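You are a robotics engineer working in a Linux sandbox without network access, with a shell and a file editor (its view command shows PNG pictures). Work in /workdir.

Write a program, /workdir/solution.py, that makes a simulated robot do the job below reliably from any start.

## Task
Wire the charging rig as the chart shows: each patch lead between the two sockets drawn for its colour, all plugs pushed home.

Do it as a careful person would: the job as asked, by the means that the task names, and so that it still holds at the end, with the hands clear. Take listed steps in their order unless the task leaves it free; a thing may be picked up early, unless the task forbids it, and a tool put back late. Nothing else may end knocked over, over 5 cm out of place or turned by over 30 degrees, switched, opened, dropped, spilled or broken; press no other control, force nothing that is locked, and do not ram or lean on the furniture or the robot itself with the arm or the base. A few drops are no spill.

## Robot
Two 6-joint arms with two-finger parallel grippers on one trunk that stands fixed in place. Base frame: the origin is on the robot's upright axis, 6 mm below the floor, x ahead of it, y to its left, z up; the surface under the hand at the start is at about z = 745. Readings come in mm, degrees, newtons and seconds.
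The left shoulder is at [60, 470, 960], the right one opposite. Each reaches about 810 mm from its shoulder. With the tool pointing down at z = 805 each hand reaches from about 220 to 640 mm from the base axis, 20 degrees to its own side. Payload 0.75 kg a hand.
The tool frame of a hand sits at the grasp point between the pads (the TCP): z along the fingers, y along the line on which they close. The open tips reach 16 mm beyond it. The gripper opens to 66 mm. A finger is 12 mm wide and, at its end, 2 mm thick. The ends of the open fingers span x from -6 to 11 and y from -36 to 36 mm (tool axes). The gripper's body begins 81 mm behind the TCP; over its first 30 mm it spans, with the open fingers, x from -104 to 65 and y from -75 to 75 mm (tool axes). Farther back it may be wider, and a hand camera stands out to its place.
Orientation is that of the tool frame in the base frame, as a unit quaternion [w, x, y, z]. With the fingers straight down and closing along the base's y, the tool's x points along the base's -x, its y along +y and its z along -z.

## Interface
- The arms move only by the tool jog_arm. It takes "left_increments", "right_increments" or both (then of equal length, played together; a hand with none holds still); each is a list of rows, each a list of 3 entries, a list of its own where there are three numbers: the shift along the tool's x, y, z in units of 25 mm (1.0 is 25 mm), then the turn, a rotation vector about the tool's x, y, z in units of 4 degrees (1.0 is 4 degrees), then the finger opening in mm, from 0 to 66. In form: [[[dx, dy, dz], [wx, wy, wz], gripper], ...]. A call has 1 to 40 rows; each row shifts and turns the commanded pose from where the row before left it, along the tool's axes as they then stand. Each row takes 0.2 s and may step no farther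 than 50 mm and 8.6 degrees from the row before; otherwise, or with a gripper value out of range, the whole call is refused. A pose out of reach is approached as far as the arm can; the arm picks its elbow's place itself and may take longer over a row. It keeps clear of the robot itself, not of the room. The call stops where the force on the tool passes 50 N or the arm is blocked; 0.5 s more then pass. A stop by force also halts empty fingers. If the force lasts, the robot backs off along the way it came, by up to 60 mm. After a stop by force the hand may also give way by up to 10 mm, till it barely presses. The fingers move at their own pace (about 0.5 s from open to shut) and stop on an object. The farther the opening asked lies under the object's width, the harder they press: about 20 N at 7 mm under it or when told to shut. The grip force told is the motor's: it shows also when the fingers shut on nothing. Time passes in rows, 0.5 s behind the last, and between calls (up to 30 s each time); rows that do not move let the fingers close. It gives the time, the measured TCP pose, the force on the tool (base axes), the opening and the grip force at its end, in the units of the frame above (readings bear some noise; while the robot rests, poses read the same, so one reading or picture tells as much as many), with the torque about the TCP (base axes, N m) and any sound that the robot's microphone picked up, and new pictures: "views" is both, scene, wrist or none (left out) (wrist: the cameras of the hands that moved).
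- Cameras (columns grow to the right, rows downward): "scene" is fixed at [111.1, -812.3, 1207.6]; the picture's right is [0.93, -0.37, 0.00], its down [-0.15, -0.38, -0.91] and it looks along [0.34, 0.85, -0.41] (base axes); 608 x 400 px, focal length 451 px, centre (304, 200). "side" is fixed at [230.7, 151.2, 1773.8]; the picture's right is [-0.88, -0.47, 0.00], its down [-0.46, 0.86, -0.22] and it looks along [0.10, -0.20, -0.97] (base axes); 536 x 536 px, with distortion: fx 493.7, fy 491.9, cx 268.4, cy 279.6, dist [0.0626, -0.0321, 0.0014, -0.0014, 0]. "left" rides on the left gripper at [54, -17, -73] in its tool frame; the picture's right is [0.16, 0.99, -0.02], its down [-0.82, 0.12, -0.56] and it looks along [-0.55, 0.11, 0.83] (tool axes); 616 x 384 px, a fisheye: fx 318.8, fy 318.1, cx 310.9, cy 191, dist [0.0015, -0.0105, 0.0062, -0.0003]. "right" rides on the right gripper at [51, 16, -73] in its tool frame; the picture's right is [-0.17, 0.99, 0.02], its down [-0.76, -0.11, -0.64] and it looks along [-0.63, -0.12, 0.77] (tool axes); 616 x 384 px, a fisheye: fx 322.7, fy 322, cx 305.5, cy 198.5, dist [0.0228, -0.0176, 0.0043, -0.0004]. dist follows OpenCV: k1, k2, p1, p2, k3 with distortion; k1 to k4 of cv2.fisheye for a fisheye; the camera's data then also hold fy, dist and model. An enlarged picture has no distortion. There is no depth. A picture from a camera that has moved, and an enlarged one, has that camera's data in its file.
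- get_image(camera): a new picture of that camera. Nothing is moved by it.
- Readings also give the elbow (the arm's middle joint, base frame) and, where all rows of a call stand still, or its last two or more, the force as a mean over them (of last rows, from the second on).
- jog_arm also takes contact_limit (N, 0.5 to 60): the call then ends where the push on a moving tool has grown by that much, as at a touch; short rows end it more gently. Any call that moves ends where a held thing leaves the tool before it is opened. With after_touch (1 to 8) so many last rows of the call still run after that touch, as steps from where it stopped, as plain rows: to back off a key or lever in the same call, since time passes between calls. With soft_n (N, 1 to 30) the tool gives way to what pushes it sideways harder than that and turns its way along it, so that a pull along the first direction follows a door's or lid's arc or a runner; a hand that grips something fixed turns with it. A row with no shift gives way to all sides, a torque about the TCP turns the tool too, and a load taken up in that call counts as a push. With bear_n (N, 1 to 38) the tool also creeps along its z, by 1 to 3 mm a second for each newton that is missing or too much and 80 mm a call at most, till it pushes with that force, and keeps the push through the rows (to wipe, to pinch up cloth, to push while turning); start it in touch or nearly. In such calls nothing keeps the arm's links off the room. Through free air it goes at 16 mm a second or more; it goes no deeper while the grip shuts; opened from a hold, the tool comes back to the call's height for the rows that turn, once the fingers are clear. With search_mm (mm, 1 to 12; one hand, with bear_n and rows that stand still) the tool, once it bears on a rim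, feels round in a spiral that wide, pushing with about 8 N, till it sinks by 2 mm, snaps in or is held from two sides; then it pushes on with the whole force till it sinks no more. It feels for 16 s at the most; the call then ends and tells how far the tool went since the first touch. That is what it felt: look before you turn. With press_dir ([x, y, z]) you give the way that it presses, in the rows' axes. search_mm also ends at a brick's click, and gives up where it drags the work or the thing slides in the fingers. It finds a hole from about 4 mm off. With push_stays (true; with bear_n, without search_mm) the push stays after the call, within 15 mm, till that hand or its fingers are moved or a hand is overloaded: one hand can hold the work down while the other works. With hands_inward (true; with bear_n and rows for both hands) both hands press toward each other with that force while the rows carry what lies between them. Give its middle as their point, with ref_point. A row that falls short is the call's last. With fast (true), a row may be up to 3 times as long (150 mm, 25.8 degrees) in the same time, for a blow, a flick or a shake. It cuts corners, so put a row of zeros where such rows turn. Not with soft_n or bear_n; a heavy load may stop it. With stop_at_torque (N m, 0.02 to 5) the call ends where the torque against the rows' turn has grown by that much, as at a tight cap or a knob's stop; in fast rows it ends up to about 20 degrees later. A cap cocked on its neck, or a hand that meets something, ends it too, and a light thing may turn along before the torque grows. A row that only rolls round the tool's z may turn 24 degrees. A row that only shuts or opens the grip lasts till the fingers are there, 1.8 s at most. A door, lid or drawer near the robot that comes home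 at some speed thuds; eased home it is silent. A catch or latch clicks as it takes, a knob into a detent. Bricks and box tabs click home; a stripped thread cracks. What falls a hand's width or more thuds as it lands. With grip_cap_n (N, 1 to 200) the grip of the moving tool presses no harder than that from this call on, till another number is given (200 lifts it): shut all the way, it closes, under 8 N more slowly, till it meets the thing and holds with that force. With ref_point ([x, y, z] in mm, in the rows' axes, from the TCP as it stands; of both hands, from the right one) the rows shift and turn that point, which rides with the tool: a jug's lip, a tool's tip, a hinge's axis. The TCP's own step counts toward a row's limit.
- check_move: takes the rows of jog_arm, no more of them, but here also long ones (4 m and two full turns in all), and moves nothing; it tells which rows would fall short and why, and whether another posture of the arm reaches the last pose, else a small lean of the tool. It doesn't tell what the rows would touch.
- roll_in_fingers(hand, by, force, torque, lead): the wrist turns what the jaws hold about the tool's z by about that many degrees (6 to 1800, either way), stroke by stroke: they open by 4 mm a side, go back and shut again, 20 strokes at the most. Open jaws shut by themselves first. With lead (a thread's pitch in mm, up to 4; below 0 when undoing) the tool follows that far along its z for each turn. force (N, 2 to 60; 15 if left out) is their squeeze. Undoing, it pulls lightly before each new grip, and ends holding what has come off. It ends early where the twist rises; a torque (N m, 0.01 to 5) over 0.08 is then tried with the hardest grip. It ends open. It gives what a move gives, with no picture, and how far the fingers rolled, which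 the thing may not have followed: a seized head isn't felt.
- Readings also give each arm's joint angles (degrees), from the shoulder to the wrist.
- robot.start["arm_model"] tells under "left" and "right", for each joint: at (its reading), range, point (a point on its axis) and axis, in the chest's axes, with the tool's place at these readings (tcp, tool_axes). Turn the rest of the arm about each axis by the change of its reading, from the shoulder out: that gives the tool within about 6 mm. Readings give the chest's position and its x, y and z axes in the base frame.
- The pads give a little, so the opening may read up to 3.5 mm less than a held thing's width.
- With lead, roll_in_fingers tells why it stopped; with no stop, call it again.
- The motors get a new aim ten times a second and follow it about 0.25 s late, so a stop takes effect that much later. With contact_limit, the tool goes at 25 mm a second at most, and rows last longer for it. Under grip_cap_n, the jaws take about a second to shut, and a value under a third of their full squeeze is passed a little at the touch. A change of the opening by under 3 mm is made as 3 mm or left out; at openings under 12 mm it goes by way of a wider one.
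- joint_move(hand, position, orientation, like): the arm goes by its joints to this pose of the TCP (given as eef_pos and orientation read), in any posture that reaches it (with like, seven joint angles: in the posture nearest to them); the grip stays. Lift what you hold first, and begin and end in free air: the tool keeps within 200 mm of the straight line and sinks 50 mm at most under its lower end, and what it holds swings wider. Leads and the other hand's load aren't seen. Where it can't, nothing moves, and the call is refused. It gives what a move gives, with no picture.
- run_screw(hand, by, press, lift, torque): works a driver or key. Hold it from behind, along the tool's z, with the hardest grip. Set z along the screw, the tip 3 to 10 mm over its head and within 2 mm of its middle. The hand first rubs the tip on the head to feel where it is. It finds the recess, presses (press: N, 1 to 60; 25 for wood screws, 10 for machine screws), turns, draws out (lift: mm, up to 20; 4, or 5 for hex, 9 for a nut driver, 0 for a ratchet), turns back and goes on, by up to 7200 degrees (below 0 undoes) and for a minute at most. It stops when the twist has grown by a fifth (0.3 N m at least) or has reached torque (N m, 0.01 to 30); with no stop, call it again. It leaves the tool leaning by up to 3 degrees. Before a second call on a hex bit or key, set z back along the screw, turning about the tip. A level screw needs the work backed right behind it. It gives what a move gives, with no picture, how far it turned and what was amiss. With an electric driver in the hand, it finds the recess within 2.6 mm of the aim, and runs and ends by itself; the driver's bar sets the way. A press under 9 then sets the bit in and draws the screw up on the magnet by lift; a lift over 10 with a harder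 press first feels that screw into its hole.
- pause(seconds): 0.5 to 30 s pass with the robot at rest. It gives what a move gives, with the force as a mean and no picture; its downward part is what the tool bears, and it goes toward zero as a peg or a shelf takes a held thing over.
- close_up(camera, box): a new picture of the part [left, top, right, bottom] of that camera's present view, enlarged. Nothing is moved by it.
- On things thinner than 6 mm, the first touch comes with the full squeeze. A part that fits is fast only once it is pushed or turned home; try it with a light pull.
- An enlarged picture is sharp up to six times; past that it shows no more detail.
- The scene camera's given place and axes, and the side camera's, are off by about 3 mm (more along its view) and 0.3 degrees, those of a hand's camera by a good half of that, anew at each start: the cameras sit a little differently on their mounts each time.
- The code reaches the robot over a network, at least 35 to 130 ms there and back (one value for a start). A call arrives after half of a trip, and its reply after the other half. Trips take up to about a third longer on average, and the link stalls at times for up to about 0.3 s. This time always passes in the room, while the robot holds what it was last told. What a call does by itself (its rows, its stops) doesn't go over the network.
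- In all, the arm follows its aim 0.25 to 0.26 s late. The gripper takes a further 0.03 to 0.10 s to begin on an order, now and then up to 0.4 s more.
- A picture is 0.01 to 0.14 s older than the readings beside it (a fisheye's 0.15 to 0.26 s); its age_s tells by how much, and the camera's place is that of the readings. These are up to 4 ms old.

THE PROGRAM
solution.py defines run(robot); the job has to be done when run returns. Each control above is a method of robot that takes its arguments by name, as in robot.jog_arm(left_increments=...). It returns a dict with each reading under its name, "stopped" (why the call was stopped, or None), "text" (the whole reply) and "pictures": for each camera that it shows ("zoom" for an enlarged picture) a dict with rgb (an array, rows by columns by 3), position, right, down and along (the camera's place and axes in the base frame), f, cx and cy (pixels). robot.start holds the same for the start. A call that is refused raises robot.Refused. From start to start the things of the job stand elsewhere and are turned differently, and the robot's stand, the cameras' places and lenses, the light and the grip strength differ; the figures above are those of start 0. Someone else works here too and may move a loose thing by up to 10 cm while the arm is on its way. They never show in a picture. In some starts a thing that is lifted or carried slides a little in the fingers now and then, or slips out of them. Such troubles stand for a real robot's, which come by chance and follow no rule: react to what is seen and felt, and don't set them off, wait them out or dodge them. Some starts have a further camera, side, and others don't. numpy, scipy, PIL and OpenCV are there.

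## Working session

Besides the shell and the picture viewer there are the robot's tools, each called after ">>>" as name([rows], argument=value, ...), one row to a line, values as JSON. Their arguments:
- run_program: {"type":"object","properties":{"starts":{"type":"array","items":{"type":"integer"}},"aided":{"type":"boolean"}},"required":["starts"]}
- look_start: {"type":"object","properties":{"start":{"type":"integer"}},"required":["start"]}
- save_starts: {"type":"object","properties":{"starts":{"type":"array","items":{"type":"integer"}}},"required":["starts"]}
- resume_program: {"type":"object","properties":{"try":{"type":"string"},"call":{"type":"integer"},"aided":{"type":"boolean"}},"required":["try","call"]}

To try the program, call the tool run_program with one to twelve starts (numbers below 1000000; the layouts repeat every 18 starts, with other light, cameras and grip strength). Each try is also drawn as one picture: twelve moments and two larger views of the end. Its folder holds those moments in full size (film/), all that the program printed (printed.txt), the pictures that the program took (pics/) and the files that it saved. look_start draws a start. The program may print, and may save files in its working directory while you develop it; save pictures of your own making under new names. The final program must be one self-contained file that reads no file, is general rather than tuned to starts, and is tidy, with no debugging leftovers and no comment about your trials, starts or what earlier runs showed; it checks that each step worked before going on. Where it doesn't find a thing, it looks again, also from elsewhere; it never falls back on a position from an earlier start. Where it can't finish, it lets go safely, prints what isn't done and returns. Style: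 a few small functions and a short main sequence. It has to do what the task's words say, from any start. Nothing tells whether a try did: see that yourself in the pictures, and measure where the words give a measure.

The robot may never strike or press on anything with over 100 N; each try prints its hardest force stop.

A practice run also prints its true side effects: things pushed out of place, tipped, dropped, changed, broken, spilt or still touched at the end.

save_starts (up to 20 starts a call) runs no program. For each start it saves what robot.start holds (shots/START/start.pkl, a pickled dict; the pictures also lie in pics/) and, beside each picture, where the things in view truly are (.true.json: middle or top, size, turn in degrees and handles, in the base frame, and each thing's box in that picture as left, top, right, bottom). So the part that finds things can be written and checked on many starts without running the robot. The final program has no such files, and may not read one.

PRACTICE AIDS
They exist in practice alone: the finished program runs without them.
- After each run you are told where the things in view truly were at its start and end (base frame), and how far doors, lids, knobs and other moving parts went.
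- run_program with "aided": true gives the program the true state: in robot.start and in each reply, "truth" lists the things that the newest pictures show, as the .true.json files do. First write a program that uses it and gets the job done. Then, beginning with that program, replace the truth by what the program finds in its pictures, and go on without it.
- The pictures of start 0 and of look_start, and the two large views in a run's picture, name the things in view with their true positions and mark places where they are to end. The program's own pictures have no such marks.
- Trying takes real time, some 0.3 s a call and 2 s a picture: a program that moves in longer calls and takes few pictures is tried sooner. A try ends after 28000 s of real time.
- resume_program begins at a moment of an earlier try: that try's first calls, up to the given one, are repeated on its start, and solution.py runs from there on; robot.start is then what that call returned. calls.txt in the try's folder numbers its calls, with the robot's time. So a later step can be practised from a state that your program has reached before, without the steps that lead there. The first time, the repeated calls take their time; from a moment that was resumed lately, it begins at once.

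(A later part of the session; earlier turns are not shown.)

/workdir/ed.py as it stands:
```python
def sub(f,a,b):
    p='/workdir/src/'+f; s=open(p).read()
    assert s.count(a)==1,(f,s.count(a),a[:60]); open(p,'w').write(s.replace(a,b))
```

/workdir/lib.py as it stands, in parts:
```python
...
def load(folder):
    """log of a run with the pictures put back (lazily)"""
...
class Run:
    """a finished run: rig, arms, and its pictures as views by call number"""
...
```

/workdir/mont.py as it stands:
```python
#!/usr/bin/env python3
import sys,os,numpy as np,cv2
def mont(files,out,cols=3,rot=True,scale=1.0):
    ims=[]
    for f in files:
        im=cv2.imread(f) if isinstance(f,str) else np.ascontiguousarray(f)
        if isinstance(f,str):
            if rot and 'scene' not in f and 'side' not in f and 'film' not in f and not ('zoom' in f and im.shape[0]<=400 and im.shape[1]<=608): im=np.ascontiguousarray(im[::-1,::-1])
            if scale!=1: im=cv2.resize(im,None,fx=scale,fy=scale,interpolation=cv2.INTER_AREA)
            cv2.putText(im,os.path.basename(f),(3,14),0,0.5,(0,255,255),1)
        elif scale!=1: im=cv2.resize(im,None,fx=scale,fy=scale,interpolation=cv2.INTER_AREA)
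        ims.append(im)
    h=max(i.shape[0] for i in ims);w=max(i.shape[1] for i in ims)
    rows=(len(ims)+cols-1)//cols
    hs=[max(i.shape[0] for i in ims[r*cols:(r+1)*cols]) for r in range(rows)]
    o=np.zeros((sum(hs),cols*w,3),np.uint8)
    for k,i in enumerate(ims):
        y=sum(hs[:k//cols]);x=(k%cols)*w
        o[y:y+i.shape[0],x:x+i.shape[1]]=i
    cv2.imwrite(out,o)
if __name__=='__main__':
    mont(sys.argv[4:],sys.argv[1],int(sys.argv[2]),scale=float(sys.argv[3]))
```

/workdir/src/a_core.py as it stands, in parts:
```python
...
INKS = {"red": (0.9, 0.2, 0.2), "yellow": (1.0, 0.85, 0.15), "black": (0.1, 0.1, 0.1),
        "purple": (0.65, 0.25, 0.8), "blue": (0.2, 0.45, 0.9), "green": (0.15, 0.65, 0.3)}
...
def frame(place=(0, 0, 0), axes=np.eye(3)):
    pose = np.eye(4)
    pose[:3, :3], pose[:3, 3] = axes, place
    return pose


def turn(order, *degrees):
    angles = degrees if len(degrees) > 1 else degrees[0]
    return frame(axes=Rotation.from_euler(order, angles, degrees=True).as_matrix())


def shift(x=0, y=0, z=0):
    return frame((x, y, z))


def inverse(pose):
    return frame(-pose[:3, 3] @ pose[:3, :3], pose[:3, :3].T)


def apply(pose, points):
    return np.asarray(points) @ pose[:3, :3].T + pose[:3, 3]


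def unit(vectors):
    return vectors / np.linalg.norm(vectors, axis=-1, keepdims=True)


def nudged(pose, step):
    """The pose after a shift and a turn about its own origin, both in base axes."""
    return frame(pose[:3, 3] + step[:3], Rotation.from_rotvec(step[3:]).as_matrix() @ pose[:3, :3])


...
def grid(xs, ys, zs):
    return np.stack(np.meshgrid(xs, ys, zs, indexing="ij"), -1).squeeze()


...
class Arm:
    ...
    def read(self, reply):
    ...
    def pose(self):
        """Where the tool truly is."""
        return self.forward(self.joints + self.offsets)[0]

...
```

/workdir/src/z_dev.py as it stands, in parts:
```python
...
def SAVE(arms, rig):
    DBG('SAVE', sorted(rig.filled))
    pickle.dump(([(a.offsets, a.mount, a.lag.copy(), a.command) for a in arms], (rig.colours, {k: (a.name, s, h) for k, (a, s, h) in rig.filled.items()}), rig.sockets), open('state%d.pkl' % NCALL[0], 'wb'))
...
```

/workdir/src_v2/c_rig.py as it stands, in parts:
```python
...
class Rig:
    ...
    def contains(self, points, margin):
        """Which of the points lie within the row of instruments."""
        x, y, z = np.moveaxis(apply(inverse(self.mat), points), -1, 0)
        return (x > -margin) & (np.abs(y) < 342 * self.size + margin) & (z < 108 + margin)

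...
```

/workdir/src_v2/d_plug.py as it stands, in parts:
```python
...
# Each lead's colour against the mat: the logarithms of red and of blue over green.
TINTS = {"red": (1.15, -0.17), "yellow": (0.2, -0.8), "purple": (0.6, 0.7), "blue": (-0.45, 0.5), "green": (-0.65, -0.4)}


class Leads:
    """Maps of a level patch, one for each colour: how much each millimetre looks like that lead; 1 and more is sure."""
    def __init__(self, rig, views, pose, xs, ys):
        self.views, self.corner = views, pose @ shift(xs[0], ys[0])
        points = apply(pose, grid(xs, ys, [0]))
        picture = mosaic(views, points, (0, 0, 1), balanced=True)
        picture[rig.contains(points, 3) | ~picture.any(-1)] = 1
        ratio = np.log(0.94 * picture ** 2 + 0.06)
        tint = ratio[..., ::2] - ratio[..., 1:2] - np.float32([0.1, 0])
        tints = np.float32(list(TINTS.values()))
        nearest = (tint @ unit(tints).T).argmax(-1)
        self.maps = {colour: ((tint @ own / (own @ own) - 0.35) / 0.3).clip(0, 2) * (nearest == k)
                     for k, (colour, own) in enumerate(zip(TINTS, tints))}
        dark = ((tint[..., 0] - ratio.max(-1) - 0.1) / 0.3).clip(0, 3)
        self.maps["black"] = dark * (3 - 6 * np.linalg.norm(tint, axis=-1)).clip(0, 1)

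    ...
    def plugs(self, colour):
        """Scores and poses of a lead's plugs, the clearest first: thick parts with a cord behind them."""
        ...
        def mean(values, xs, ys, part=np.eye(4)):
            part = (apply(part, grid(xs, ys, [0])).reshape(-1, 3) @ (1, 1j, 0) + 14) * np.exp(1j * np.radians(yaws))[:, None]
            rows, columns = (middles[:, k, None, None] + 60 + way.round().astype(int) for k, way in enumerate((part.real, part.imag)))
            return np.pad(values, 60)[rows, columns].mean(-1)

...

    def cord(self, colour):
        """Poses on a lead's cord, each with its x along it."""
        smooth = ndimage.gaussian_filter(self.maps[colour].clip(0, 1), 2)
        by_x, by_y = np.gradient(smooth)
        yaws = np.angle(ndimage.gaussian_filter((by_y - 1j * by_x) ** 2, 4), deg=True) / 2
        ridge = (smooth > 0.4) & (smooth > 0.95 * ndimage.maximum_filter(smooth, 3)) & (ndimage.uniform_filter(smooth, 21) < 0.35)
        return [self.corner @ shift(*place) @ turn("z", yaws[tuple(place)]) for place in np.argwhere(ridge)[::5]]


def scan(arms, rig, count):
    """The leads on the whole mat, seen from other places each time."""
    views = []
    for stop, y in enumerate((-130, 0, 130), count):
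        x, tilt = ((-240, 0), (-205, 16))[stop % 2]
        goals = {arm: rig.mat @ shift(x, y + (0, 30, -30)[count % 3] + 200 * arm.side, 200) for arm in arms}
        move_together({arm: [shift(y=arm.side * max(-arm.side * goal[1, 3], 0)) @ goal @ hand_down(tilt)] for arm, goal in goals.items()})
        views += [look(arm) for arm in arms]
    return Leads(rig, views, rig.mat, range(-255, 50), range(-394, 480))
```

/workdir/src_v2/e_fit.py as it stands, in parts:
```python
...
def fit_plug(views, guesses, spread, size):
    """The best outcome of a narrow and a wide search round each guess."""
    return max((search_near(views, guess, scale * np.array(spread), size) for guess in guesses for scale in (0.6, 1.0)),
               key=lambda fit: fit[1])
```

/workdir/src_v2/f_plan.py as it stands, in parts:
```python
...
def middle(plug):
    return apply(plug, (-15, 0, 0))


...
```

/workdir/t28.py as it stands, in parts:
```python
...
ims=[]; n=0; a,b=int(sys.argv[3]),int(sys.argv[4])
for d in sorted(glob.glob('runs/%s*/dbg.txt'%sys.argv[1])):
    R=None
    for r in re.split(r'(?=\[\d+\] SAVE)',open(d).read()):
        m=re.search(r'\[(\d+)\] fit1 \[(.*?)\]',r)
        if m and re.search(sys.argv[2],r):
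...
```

View /workdir/tmp/m.png

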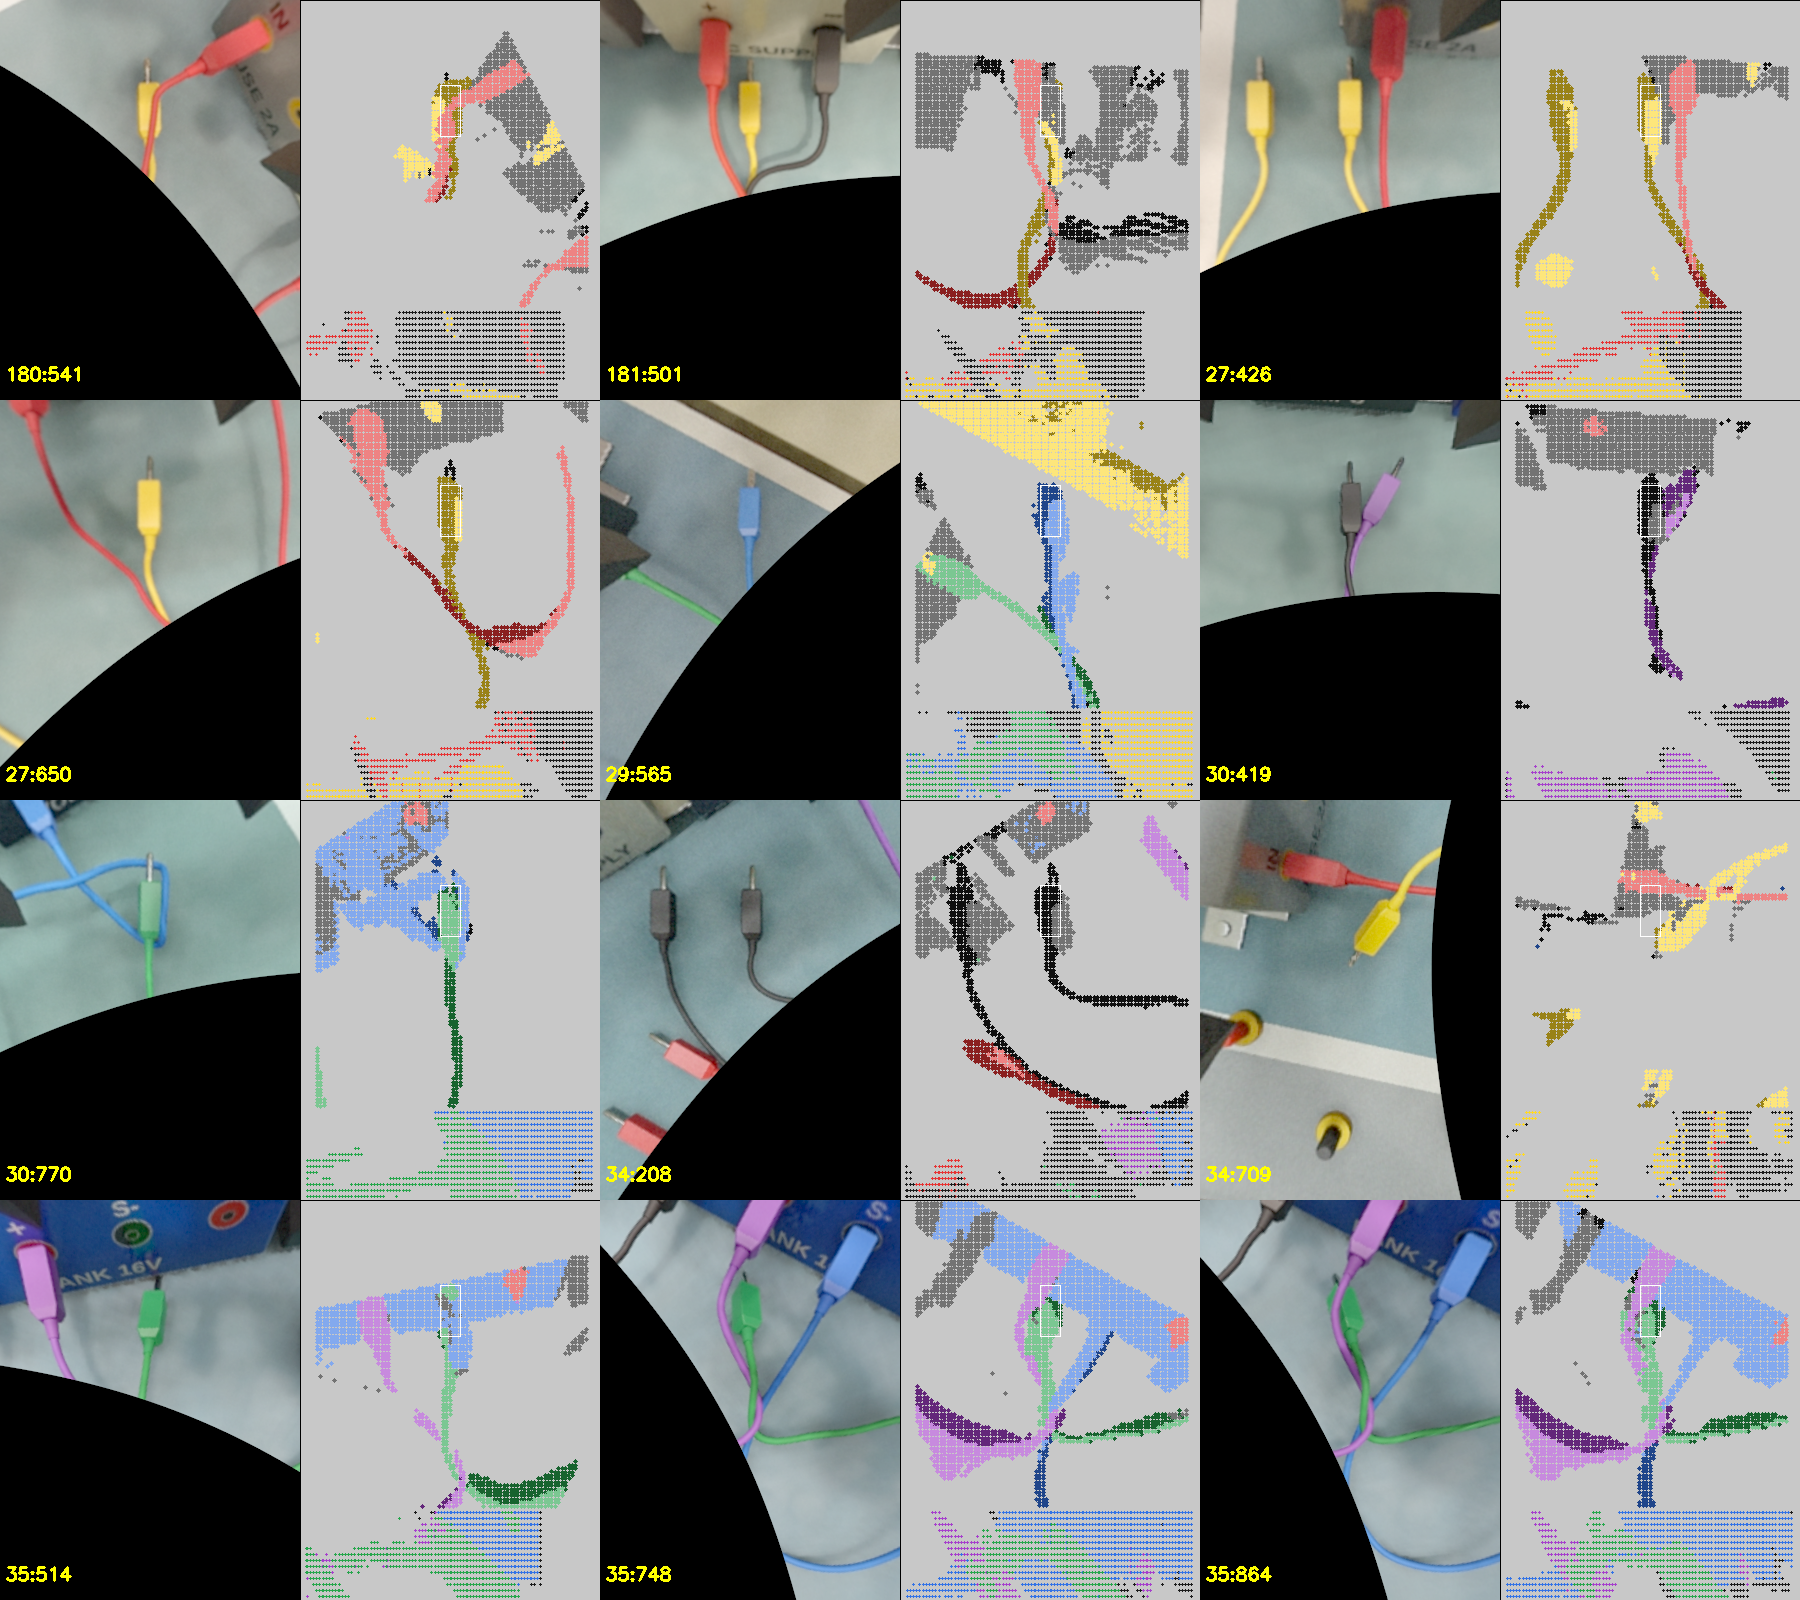

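```bash
cd /workdir && python - <<'E'
from ed import sub
sub('d_plug.py','''        picture[rig.contains(points, 3) | ~picture.any(-1)] = 1
''','''        self.seen = picture.any(-1) & ~rig.contains(points, 3)
        picture[~self.seen] = 1
''')
s=open('src/d_plug.py').read()
a=s.index('    def cord(self, colour):'); b=s.index('def scan(')
s=s[:a].rstrip()+'\n\n\n'+s[b:]
s=s.replace('return Leads(rig, views, rig.mat, range(-255, 50), range(-394, 480))','return Leads(rig, views, rig.mat, *MAT)')
s=s.replace('''"green": (-0.65, -0.4)}
''','''"green": (-0.65, -0.4)}
MAT = range(-255, 50), range(-394, 480)
''')
s=s.rstrip()+'''


def leads_in_space(rig, views):
    """For each colour, the points at which no view shows bare mat, while the last to see them and one more show that lead."""
    bare, unseen, sights = len(INKS), len(INKS) + 1, []
    places = grid(*MAT, [0])[::2, ::2]
    for view in views[::-1]:
        leads, eye = Leads(rig, [view], rig.mat, *MAT), apply(inverse(rig.mat), view.pose[:3, 3])
        labels = np.argmax([leads.maps[colour] - 0.4 * (colour == "black") for colour in INKS] + [0.25 * leads.seen], 0)
        labels[~leads.seen | (np.linalg.norm(grid(*MAT, [0]) - eye, axis=-1) > 490)] = unseen
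        sights.append((labels, eye - places[0, 0]))
    found = []
    for height in range(-16, 61, 4):
        shown = np.array([ndimage.affine_transform(labels, np.eye(2) * 2 * eye[2] / (eye[2] - height), eye[:2] * height / (height - eye[2]),
                                                   places.shape[:2], order=0, cval=unseen) for labels, eye in sights])
        label = np.choose((shown != unseen).argmax(0), shown)
        solid = (label < bare) & (shown != bare).all(0) & ((shown == label).sum(0) > 1)
        found.append(np.c_[apply(rig.mat @ shift(z=height), places[solid]), label[solid]])
    found = np.vstack(found)
    return {colour: found[found[:, 3] == k, :3] for k, colour in enumerate(INKS)}


def raised(plug, view, points):
    """A plug that a view shows as if it lay flat, with its nose and tail moved along the lines of sight to its lead's points."""
    eye, ends = view.pose[:3, 3], []
    for end in apply(plug, grid((-6, -34), [0], [0])):
        on_sight = points[np.linalg.norm(np.cross(points - eye, unit(end - eye)), axis=1) < 3]
        rise = np.median(on_sight[:, 2]) - end[2] if len(on_sight) else 0
        ends.append(end + (eye - end) * rise * (rise > 6) / (eye - end)[2])
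    way = unit(ends[0] - ends[1])
    return frame(np.mean(ends, 0)) @ turn("ZY", *np.degrees([np.arctan2(way[1], way[0]), -np.arcsin(way[2])])) @ shift(20)


def cord_behind(plug, points):
    """Level poses along the cord that leaves a plug, followed through its lead's points."""
    place, way, spots = apply(plug, (-34, 0, 0)), -plug[:3, 0], []
    for step in range(20):
        near = points[np.linalg.norm((points - place - 6 * way) * (1, 1, 0.5), axis=1) < 7]
        if len(near) > 8:
            way = unit(near.mean(0) - place + 2 * way)
            along = np.linalg.eigh(np.cov(near[:, :2].T))[1][:, 1]
            spots.append(frame(near.mean(0)) @ turn("z", np.degrees(np.arctan2(*along[::-1]))))
        elif step > len(spots) + 5:
            break
        place = place + 6 * way
    return spots
'''
open('src/d_plug.py','w').write(s)
E
cat > t29.py <<'E'
"""t29.py RUN: caches, per sighted round, what the new sighting needs"""
from lib import *
import lib,re
lib.ECHO=False
out=[]
for d in sorted(glob.glob('runs/%s*/dbg.txt'%sys.argv[1]))[int(sys.argv[2])::2]:
    R=None
    for r in re.split(r'(?=\[\d+\] SAVE)',open(d).read()):
        m=re.search(r'\[(\d+)\] fit1 \[(.*?)\]',r)
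        if not m: continue
        R=R or Run(d.split('/')[1]); k=int(m.group(1)); rig=R.rig
        sock=int(re.search(r'costs (\d+)',r).group(1)); colour=rig.colours[sock]
        V=R.scan(max(s for s in R.scans if s<k))+[R.view(k-1)]
        aim=apply(inverse(rig.mat)@V[-1].tool,(0,0,120))
        spots=[[float(x) for x in t.split()] for t in re.findall(r'\[([^\]]*)\]',re.search(r'spot %s(.*)'%colour,r).group(1))]
        plug=rig.mat@min((shift(*s[:2])@turn('z',s[2]) for s in spots),key=lambda p:np.linalg.norm((middle(p)-aim)[:2]))
        out.append(dict(run=d.split('/')[1],tag=d.split('/')[1].split('start')[1]+':'+r[1:r.index(']')],k=k,sock=sock,colour=colour,plug=plug,text=r,
                        P={c:p.astype(np.float32) for c,p in leads_in_space(rig,V).items()}))
pickle.dump(out,open('tmp/rounds%s_%s.pkl'%tuple(sys.argv[1:3]),'wb'))
E
export OMP_NUM_THREADS=1 OPENBLAS_NUM_THREADS=1; time (python t29.py 025 0 & python t29.py 025 1; wait)
```

```text
real	1m14.304s
user	2m17.287s
sys	0m4.817s
```

```bash
cd /workdir && cat > t30.py <<'E'
from lib import *
import lib,re
lib.ECHO=False
rounds=pickle.load(open('tmp/rounds025_%s.pkl'%sys.argv[1],'rb')); runs={}
for r in rounds:
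    R=runs.get(r['run']) or runs.setdefault(r['run'],Run(r['run'])); rig=R.rig; plug=r['plug']; top=R.view(r['k']-1); z=R.view(r['k'])
    near=[p for _,p in Leads(rig,[top],plug,range(-95,65),range(-80,80)).plugs(r['colour'])]
    dist=lambda p:np.linalg.norm(middle(p)-middle(plug))
    near=sorted([p for p in near if dist(p)<40],key=dist)
    g=raised((near+[plug])[0],top,r['P'][r['colour']])
    t=time.time()
    r['near']=len(near); r['guess']=g; r['fit'],r['match']=fit_plug([z],[g@turn('x',a) for a in (0,30,-30)],(3,3,1.5,8,2,6),rig.size); r['t']=time.time()-t
pickle.dump(rounds,open('tmp/rounds025_%s.pkl'%sys.argv[1],'wb'))
E
cat > t31.py <<'E'
from lib import *
import re
rounds=sum((pickle.load(open('tmp/rounds025_%d.pkl'%i,'rb')) for i in(0,1)),[]); runs={}; E=[]
for r in rounds:
    R=runs.get(r['run']) or runs.setdefault(r['run'],Run(r['run'])); rig=R.rig
    old=float(re.search(r'fit1 \[.*?\] (\S+)',r['text']).group(1)); m=re.search(r'fit2 \[(.*?)\] (\S+)',r['text'])
    f=inverse(rig.mat)@r['fit']; ypr=Rotation.from_matrix(f[:3,:3]).as_euler('ZYX',degrees=True); s=''
    if m:
        e=np.array(m.group(1).split(),float); f2=nudged(np.eye(4),np.r_[e[:3],np.radians(e[3:])]); y2=Rotation.from_matrix(f2[:3,:3]).as_euler('ZYX',degrees=True)
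        d=middle(f)-middle(f2); s='| fit2 z%.0f p%.0f r%.0f m%s d%s'%(middle(f2)[2],y2[1],y2[2],m.group(2),d.round())
        if float(m.group(2))>.33: E.append(np.r_[d,ypr-y2])
    if middle(f)[2]>4 or r['match']<.33 or old<.3 or not r['near'] or abs(ypr[1])>8: print(r['tag'],r['colour'],r['near'],'old %.2f new %.2f z%.0f y%.0f p%.0f r%.0f'%(old,r['match'],middle(f)[2],*ypr),s)
print(len(rounds),np.median(np.abs(E),0),np.percentile(np.abs(E),95,axis=0),np.mean([r['t'] for r in rounds]))
E
export OMP_NUM_THREADS=1 OPENBLAS_NUM_THREADS=1; time (python t30.py 0 & python t30.py 1; wait); python t31.py
```

```text
180:93 red 1 old 0.49 new 0.42 z1 y20 p16 r-1 | fit2 z-1 p-2 r-1 m0.47 d[-0. -0.  1.]
180:169 green 1 old 0.38 new 0.35 z1 y17 p19 r-10 | fit2 z-1 p-2 r-1 m0.39 d[ 1. -0.  2.]
180:388 green 1 old 0.41 new 0.36 z3 y-18 p20 r2 | fit2 z1 p-1 r-2 m0.40 d[0. 0. 2.]
180:541 yellow 1 old 0.30 new 0.32 z-1 y65 p-3 r-8 
187:322 black 3 old 0.43 new 0.36 z17 y-15 p47 r17 | fit2 z-1 p0 r0 m0.45 d[-3. -2. 17.]
187:439 purple 1 old 0.37 new 0.43 z-3 y32 p-9 r-5 | fit2 z-0 p-1 r-1 m0.37 d[ 1. -0. -2.]
28:349 green 1 old 0.40 new 0.34 z4 y-4 p22 r4 | fit2 z1 p-2 r-2 m0.41 d[-0. -0.  3.]
28:387 red 1 old 0.52 new 0.38 z6 y4 p23 r3 | fit2 z0 p-1 r1 m0.49 d[-1. -0.  6.]
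28:459 red 1 old 0.47 new 0.41 z4 y28 p21 r-7 | fit2 z0 p-0 r0 m0.45 d[ 0. -0.  4.]
30:245 blue 1 old 0.36 new 0.35 z-1 y-44 p18 r6 | fit2 z2 p2 r4 m0.30 d[ 3. -1. -4.]
30:284 green 1 old 0.34 new 0.23 z9 y-3 p33 r-1 | fit2 z1 p0 r-1 m0.36 d[-9.  0.  8.]
30:406 green 1 old 0.21 new 0.36 z3 y-30 p23 r5 
30:576 red 1 old 0.50 new 0.33 z9 y17 p40 r-4 | fit2 z0 p-1 r0 m0.49 d[1. 0. 9.]
30:614 yellow 1 old 0.45 new 0.41 z3 y5 p19 r7 | fit2 z1 p0 r2 m0.47 d[1. 0. 2.]
30:729 green 1 old 0.35 new 0.36 z9 y-33 p14 r1 | fit2 z2 p4 r1 m0.22 d[-5.  3.  7.]
30:744 green 1 old 0.17 new 0.36 z4 y-31 p25 r4 
30:757 green 0 old 0.19 new 0.17 z17 y-135 p64 r15 
30:770 green 1 old 0.35 new 0.39 z18 y-33 p-25 r1 | fit2 z6 p5 r4 m0.27 d[-4.  3. 12.]
30:795 green 1 old 0.33 new 0.35 z11 y-34 p14 r3 | fit2 z4 p1 r-1 m0.21 d[-6.  4.  7.]
30:835 green 1 old 0.32 new 0.32 z-1 y-58 p19 r9 | fit2 z2 p-1 r-1 m0.34 d[ 2. -1. -3.]
33:89 green 1 old 0.39 new 0.33 z5 y5 p21 r-8 | fit2 z1 p-0 r-3 m0.38 d[-0. -0.  4.]
33:230 red 1 old 0.45 new 0.41 z2 y4 p21 r-0 | fit2 z0 p-1 r1 m0.44 d[-0. -0.  2.]
33:273 purple 1 old 0.36 new 0.24 z15 y9 p41 r8 | fit2 z0 p0 r-0 m0.38 d[-3. -1. 15.]
35:95 red 1 old 0.49 new 0.42 z1 y13 p10 r-1 | fit2 z0 p-1 r0 m0.47 d[ 0. -0.  1.]
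35:169 yellow 1 old 0.50 new 0.42 z3 y13 p19 r0 | fit2 z-0 p-1 r1 m0.47 d[0. 0. 3.]
35:309 black 2 old 0.43 new 0.45 z-2 y-47 p-9 r7 | fit2 z-3 p-2 r-6 m0.20 d[-1.  1.  0.]
35:514 green 1 old 0.27 new 0.43 z8 y-17 p22 r-8 
35:572 green 1 old 0.20 new 0.21 z8 y-30 p36 r-2 
35:585 green 1 old 0.21 new 0.30 z5 y-29 p24 r-52 
35:598 blue 1 old 0.29 new 0.33 z0 y-40 p1 r2 | fit2 z-2 p4 r-4 m0.24 d[-1. -1.  2.]
35:620 blue 1 old 0.36 new 0.24 z4 y-36 p14 r6 | fit2 z1 p1 r1 m0.36 d[ 1. -1.  3.]
35:696 blue 1 old 0.42 new 0.34 z5 y-33 p23 r1 | fit2 z-0 p0 r0 m0.39 d[-0.  0.  5.]
35:735 green 1 old 0.20 new 0.38 z7 y28 p27 r20 
35:748 green 1 old 0.17 new 0.36 z8 y28 p28 r21 
35:776 green 1 old 0.19 new 0.36 z9 y29 p27 r21 
35:792 green 1 old 0.17 new 0.35 z6 y29 p27 r21 
35:820 green 1 old 0.18 new 0.37 z6 y29 p28 r23 
35:836 green 1 old 0.17 new 0.33 z9 y28 p29 r23 
35:864 green 1 old 0.20 new 0.28 z8 y35 p29 r26 
35:880 green 1 old 0.21 new 0.25 z9 y27 p38 r5 
35:912 green 1 old 0.26 new 0.29 z2 y79 p7 r48 | fit2 z0 p2 r-11 m0.17 d[ 2. -0.  2.]
35:927 green 1 old 0.25 new 0.28 z1 y80 p6 r48 | fit2 z7 p-2 r10 m0.16 d[-1. 15. -6.]
181:419 yellow 1 old 0.43 new 0.42 z2 y14 p19 r5 
181:441 yellow 1 old 0.30 new 0.30 z2 y2 p20 r3 
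181:662 green 1 old 0.31 new 0.31 z-1 y40 p-1 r0 
181:720 yellow 1 old 0.43 new 0.42 z2 y15 p11 r-0 | fit2 z0 p1 r0 m0.39 d[-0. -0.  2.]
181:822 red 1 old 0.38 new 0.50 z2 y-2 p13 r14 | fit2 z2 p9 r13 m0.38 d[-0.  0.  0.]
27:101 red 1 old 0.40 new 0.31 z17 y-7 p54 r21 | fit2 z3 p0 r1 m0.40 d[-3. -1. 15.]
27:240 purple 1 old 0.33 new 0.28 z7 y27 p12 r-0 | fit2 z1 p1 r-0 m0.36 d[-2. -0.  6.]
27:426 yellow 1 old 0.48 new 0.44 z2 y5 p18 r1 
27:448 yellow 1 old 0.40 new 0.42 z3 y1 p19 r2 | fit2 z0 p-2 r4 m0.37 d[-0. -0.  3.]
27:470 yellow 1 old 0.41 new 0.41 z4 y1 p20 r1 | fit2 z1 p-1 r3 m0.38 d[-1. -0.  3.]
27:625 yellow 1 old 0.42 new 0.39 z4 y-10 p21 r11 | fit2 z2 p-1 r1 m0.41 d[0. 0. 2.]
27:676 yellow 1 old 0.42 new 0.37 z5 y-7 p12 r1 | fit2 z3 p1 r4 m0.33 d[-0. -1.  2.]
29:97 red 1 old 0.48 new 0.43 z1 y16 p18 r-3 | fit2 z2 p-1 r0 m0.47 d[ 1.  0. -1.]
29:565 blue 1 old 0.29 new 0.39 z1 y-62 p12 r-0 
32:246 green 1 old 0.41 new 0.30 z10 y0 p23 r-3 | fit2 z2 p-0 r-0 m0.40 d[-2.  1.  8.]
32:323 blue 0 old 0.30 new 0.27 z3 y-11 p21 r-1 | fit2 z2 p-0 r-2 m0.31 d[1. 0. 1.]
32:434 blue 1 old 0.44 new 0.39 z12 y33 p5 r-8 | fit2 z8 p1 r-8 m0.35 d[-1.  0.  4.]
32:459 blue 1 old 0.40 new 0.40 z5 y31 p20 r-14 | fit2 z6 p2 r-11 m0.34 d[-0. -0. -1.]
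32:565 red 1 old 0.42 new 0.37 z5 y1 p22 r10 | fit2 z-0 p-1 r1 m0.41 d[-1. -0.  5.]
32:698 red 0 old 0.39 new 0.44 z1 y-15 p-6 r8 | fit2 z5 p-6 r7 m0.36 d[ 1.  1. -4.]
34:407 green 1 old 0.38 new 0.28 z13 y3 p47 r-13 | fit2 z0 p-0 r-3 m0.32 d[-0.  1. 12.]
34:534 green 1 old 0.37 new 0.34 z3 y-36 p22 r5 | fit2 z1 p1 r1 m0.35 d[0. 0. 3.]
34:571 red 1 old 0.44 new 0.38 z9 y28 p11 r-8 | fit2 z1 p1 r-1 m0.41 d[-2. -1.  8.]
34:637 red 1 old 0.23 new 0.35 z-1 y6 p15 r-0 
34:672 red 1 old 0.46 new 0.43 z3 y14 p17 r-0 | fit2 z2 p-8 r-1 m0.47 d[ 0. -0.  1.]
34:709 yellow 1 old 0.21 new 0.44 z25 y62 p24 r62 
34:722 yellow 1 old 0.21 new 0.43 z27 y62 p26 r-29 
34:750 yellow 1 old 0.42 new 0.48 z6 y70 p18 r-8 | fit2 z2 p14 r-7 m0.28 d[-1. -0.  4.]
34:812 yellow 1 old 0.43 new 0.39 z7 y28 p24 r-10 | fit2 z1 p1 r-1 m0.41 d[-1. -0.  6.]
202 [0.58 0.18 1.42 0.39 4.38 1.58] [ 2.07  0.87  7.68  4.   24.14 10.94] 2.647217022310389
real	4m46.546s
user	8m30.851s
sys	0m32.772s
```

```bash
cd /workdir && python - <<'E'
s=open('src/d_plug.py').read()
a=s.index('def raised('); b=s.index('def cord_behind')
s=s[:a]+s[b:]
open('src/d_plug.py','w').write(s)
s=open('src/e_fit.py').read().rstrip()+'''


def fit_loose_plug(view, flat, points, size):
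    """Fit a plug as lying flat, or else as its cord may hold it: tilted, and as high as its lead's points are."""
    plug, match = fit_plug([view], [flat], (3, 3, 1, 3, 1, 6), size)
    if match > 0.37:
        return plug, match
    sight = unit(view.pose[:3, 3] - middle(flat))
    on_sight = [point @ sight for point in points - middle(flat) if np.linalg.norm(point - point @ sight * sight) < 3]
    raised = frame(sight * max(np.median(on_sight + [0]), 0)) @ flat @ shift(-15)
    guesses = [raised @ turn("YX", pitch, roll) @ shift(15) for pitch in (0, 24) for roll in (0, 30, -30)]
    other, other_match = fit_plug([view], guesses, (3, 3, 3, 8, 6, 6), size)
    return (other, other_match) if other_match > match + 0.05 else (plug, match)
'''
open('src/e_fit.py','w').write(s)
s=open('t30.py').read()
s=s.replace("g=raised((near+[plug])[0],top,r['P'][r['colour']])","g=(near+[plug])[0]").replace("fit_plug([z],[g@turn('x',a) for a in (0,30,-30)],(3,3,1.5,8,2,6),rig.size)","fit_loose_plug(z,g,r['P'][r['colour']],rig.size)")
open('t30.py','w').write(s)
E
export OMP_NUM_THREADS=1 OPENBLAS_NUM_THREADS=1; time (python t30.py 0 & python t30.py 1; wait); python t31.py
```

```text
180:541 yellow 1 old 0.30 new 0.31 z1 y64 p-1 r-1 
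187:439 purple 1 old 0.37 new 0.43 z-1 y32 p-8 r-5 | fit2 z-0 p-1 r-1 m0.37 d[ 1. -0. -1.]
30:208 blue 1 old 0.35 new 0.41 z-2 y3 p-9 r-7 | fit2 z0 p-1 r-0 m0.38 d[ 1. -1. -2.]
30:245 blue 1 old 0.36 new 0.41 z-5 y-46 p-10 r7 | fit2 z2 p2 r4 m0.30 d[ 4. -1. -8.]
30:406 green 1 old 0.21 new 0.37 z-2 y-32 p-1 r4 
30:729 green 1 old 0.35 new 0.39 z15 y-35 p-10 r1 | fit2 z2 p4 r1 m0.22 d[-6.  4. 13.]
30:744 green 1 old 0.17 new 0.37 z-2 y-32 p1 r3 
30:757 green 0 old 0.19 new 0.18 z-1 y-156 p0 r8 
30:795 green 1 old 0.33 new 0.37 z3 y-36 p-11 r2 | fit2 z4 p1 r-1 m0.21 d[-5.  4. -1.]
35:514 green 1 old 0.27 new 0.42 z7 y-16 p22 r-7 
35:572 green 1 old 0.20 new 0.29 z4 y-29 p23 r37 
35:585 green 1 old 0.21 new 0.30 z4 y-30 p23 r37 
35:598 blue 1 old 0.29 new 0.30 z-2 y-30 p-0 r1 | fit2 z-2 p4 r-4 m0.24 d[ 1.  1. -1.]
35:735 green 1 old 0.20 new 0.38 z6 y28 p27 r21 
35:748 green 1 old 0.17 new 0.36 z7 y28 p27 r21 
35:776 green 1 old 0.19 new 0.37 z7 y29 p27 r21 
35:792 green 1 old 0.17 new 0.35 z7 y29 p27 r21 
35:820 green 1 old 0.18 new 0.37 z7 y29 p27 r23 
35:836 green 1 old 0.17 new 0.33 z6 y29 p28 r23 
35:864 green 1 old 0.20 new 0.28 z6 y35 p28 r25 
35:880 green 1 old 0.21 new 0.29 z9 y35 p28 r25 
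35:912 green 1 old 0.26 new 0.30 z4 y79 p7 r-42 | fit2 z0 p2 r-11 m0.17 d[1. 0. 3.]
35:927 green 1 old 0.25 new 0.30 z4 y78 p11 r-42 | fit2 z7 p-2 r10 m0.16 d[-2. 14. -3.]
181:441 yellow 1 old 0.30 new 0.30 z-0 y0 p-0 r3 
181:662 green 1 old 0.31 new 0.31 z-0 y40 p-0 r1 
29:292 purple 1 old 0.35 new 0.41 z-6 y-21 p-9 r7 | fit2 z1 p-1 r1 m0.36 d[ 3.  1. -7.]
29:565 blue 1 old 0.29 new 0.39 z1 y-62 p11 r1 
29:587 blue 1 old 0.33 new 0.37 z-5 y-63 p-9 r7 | fit2 z3 p8 r13 m0.33 d[ 2. -3. -7.]
32:323 blue 0 old 0.30 new 0.31 z-1 y-10 p0 r0 | fit2 z2 p-0 r-2 m0.31 d[ 0.  0. -4.]
32:698 red 0 old 0.39 new 0.37 z1 y-15 p-2 r8 | fit2 z5 p-6 r7 m0.36 d[ 0.  1. -4.]
34:637 red 1 old 0.23 new 0.35 z-1 y7 p-1 r-1 
34:709 yellow 1 old 0.21 new 0.45 z23 y62 p22 r-28 
34:722 yellow 1 old 0.21 new 0.45 z25 y62 p24 r-28 
202 [0.38 0.11 0.78 0.2  1.02 0.88] [1.69 0.83 3.76 0.86 6.68 9.15] 2.797903828101583
real	5m26.989s
user	9m2.444s
sys	0m32.910s
```

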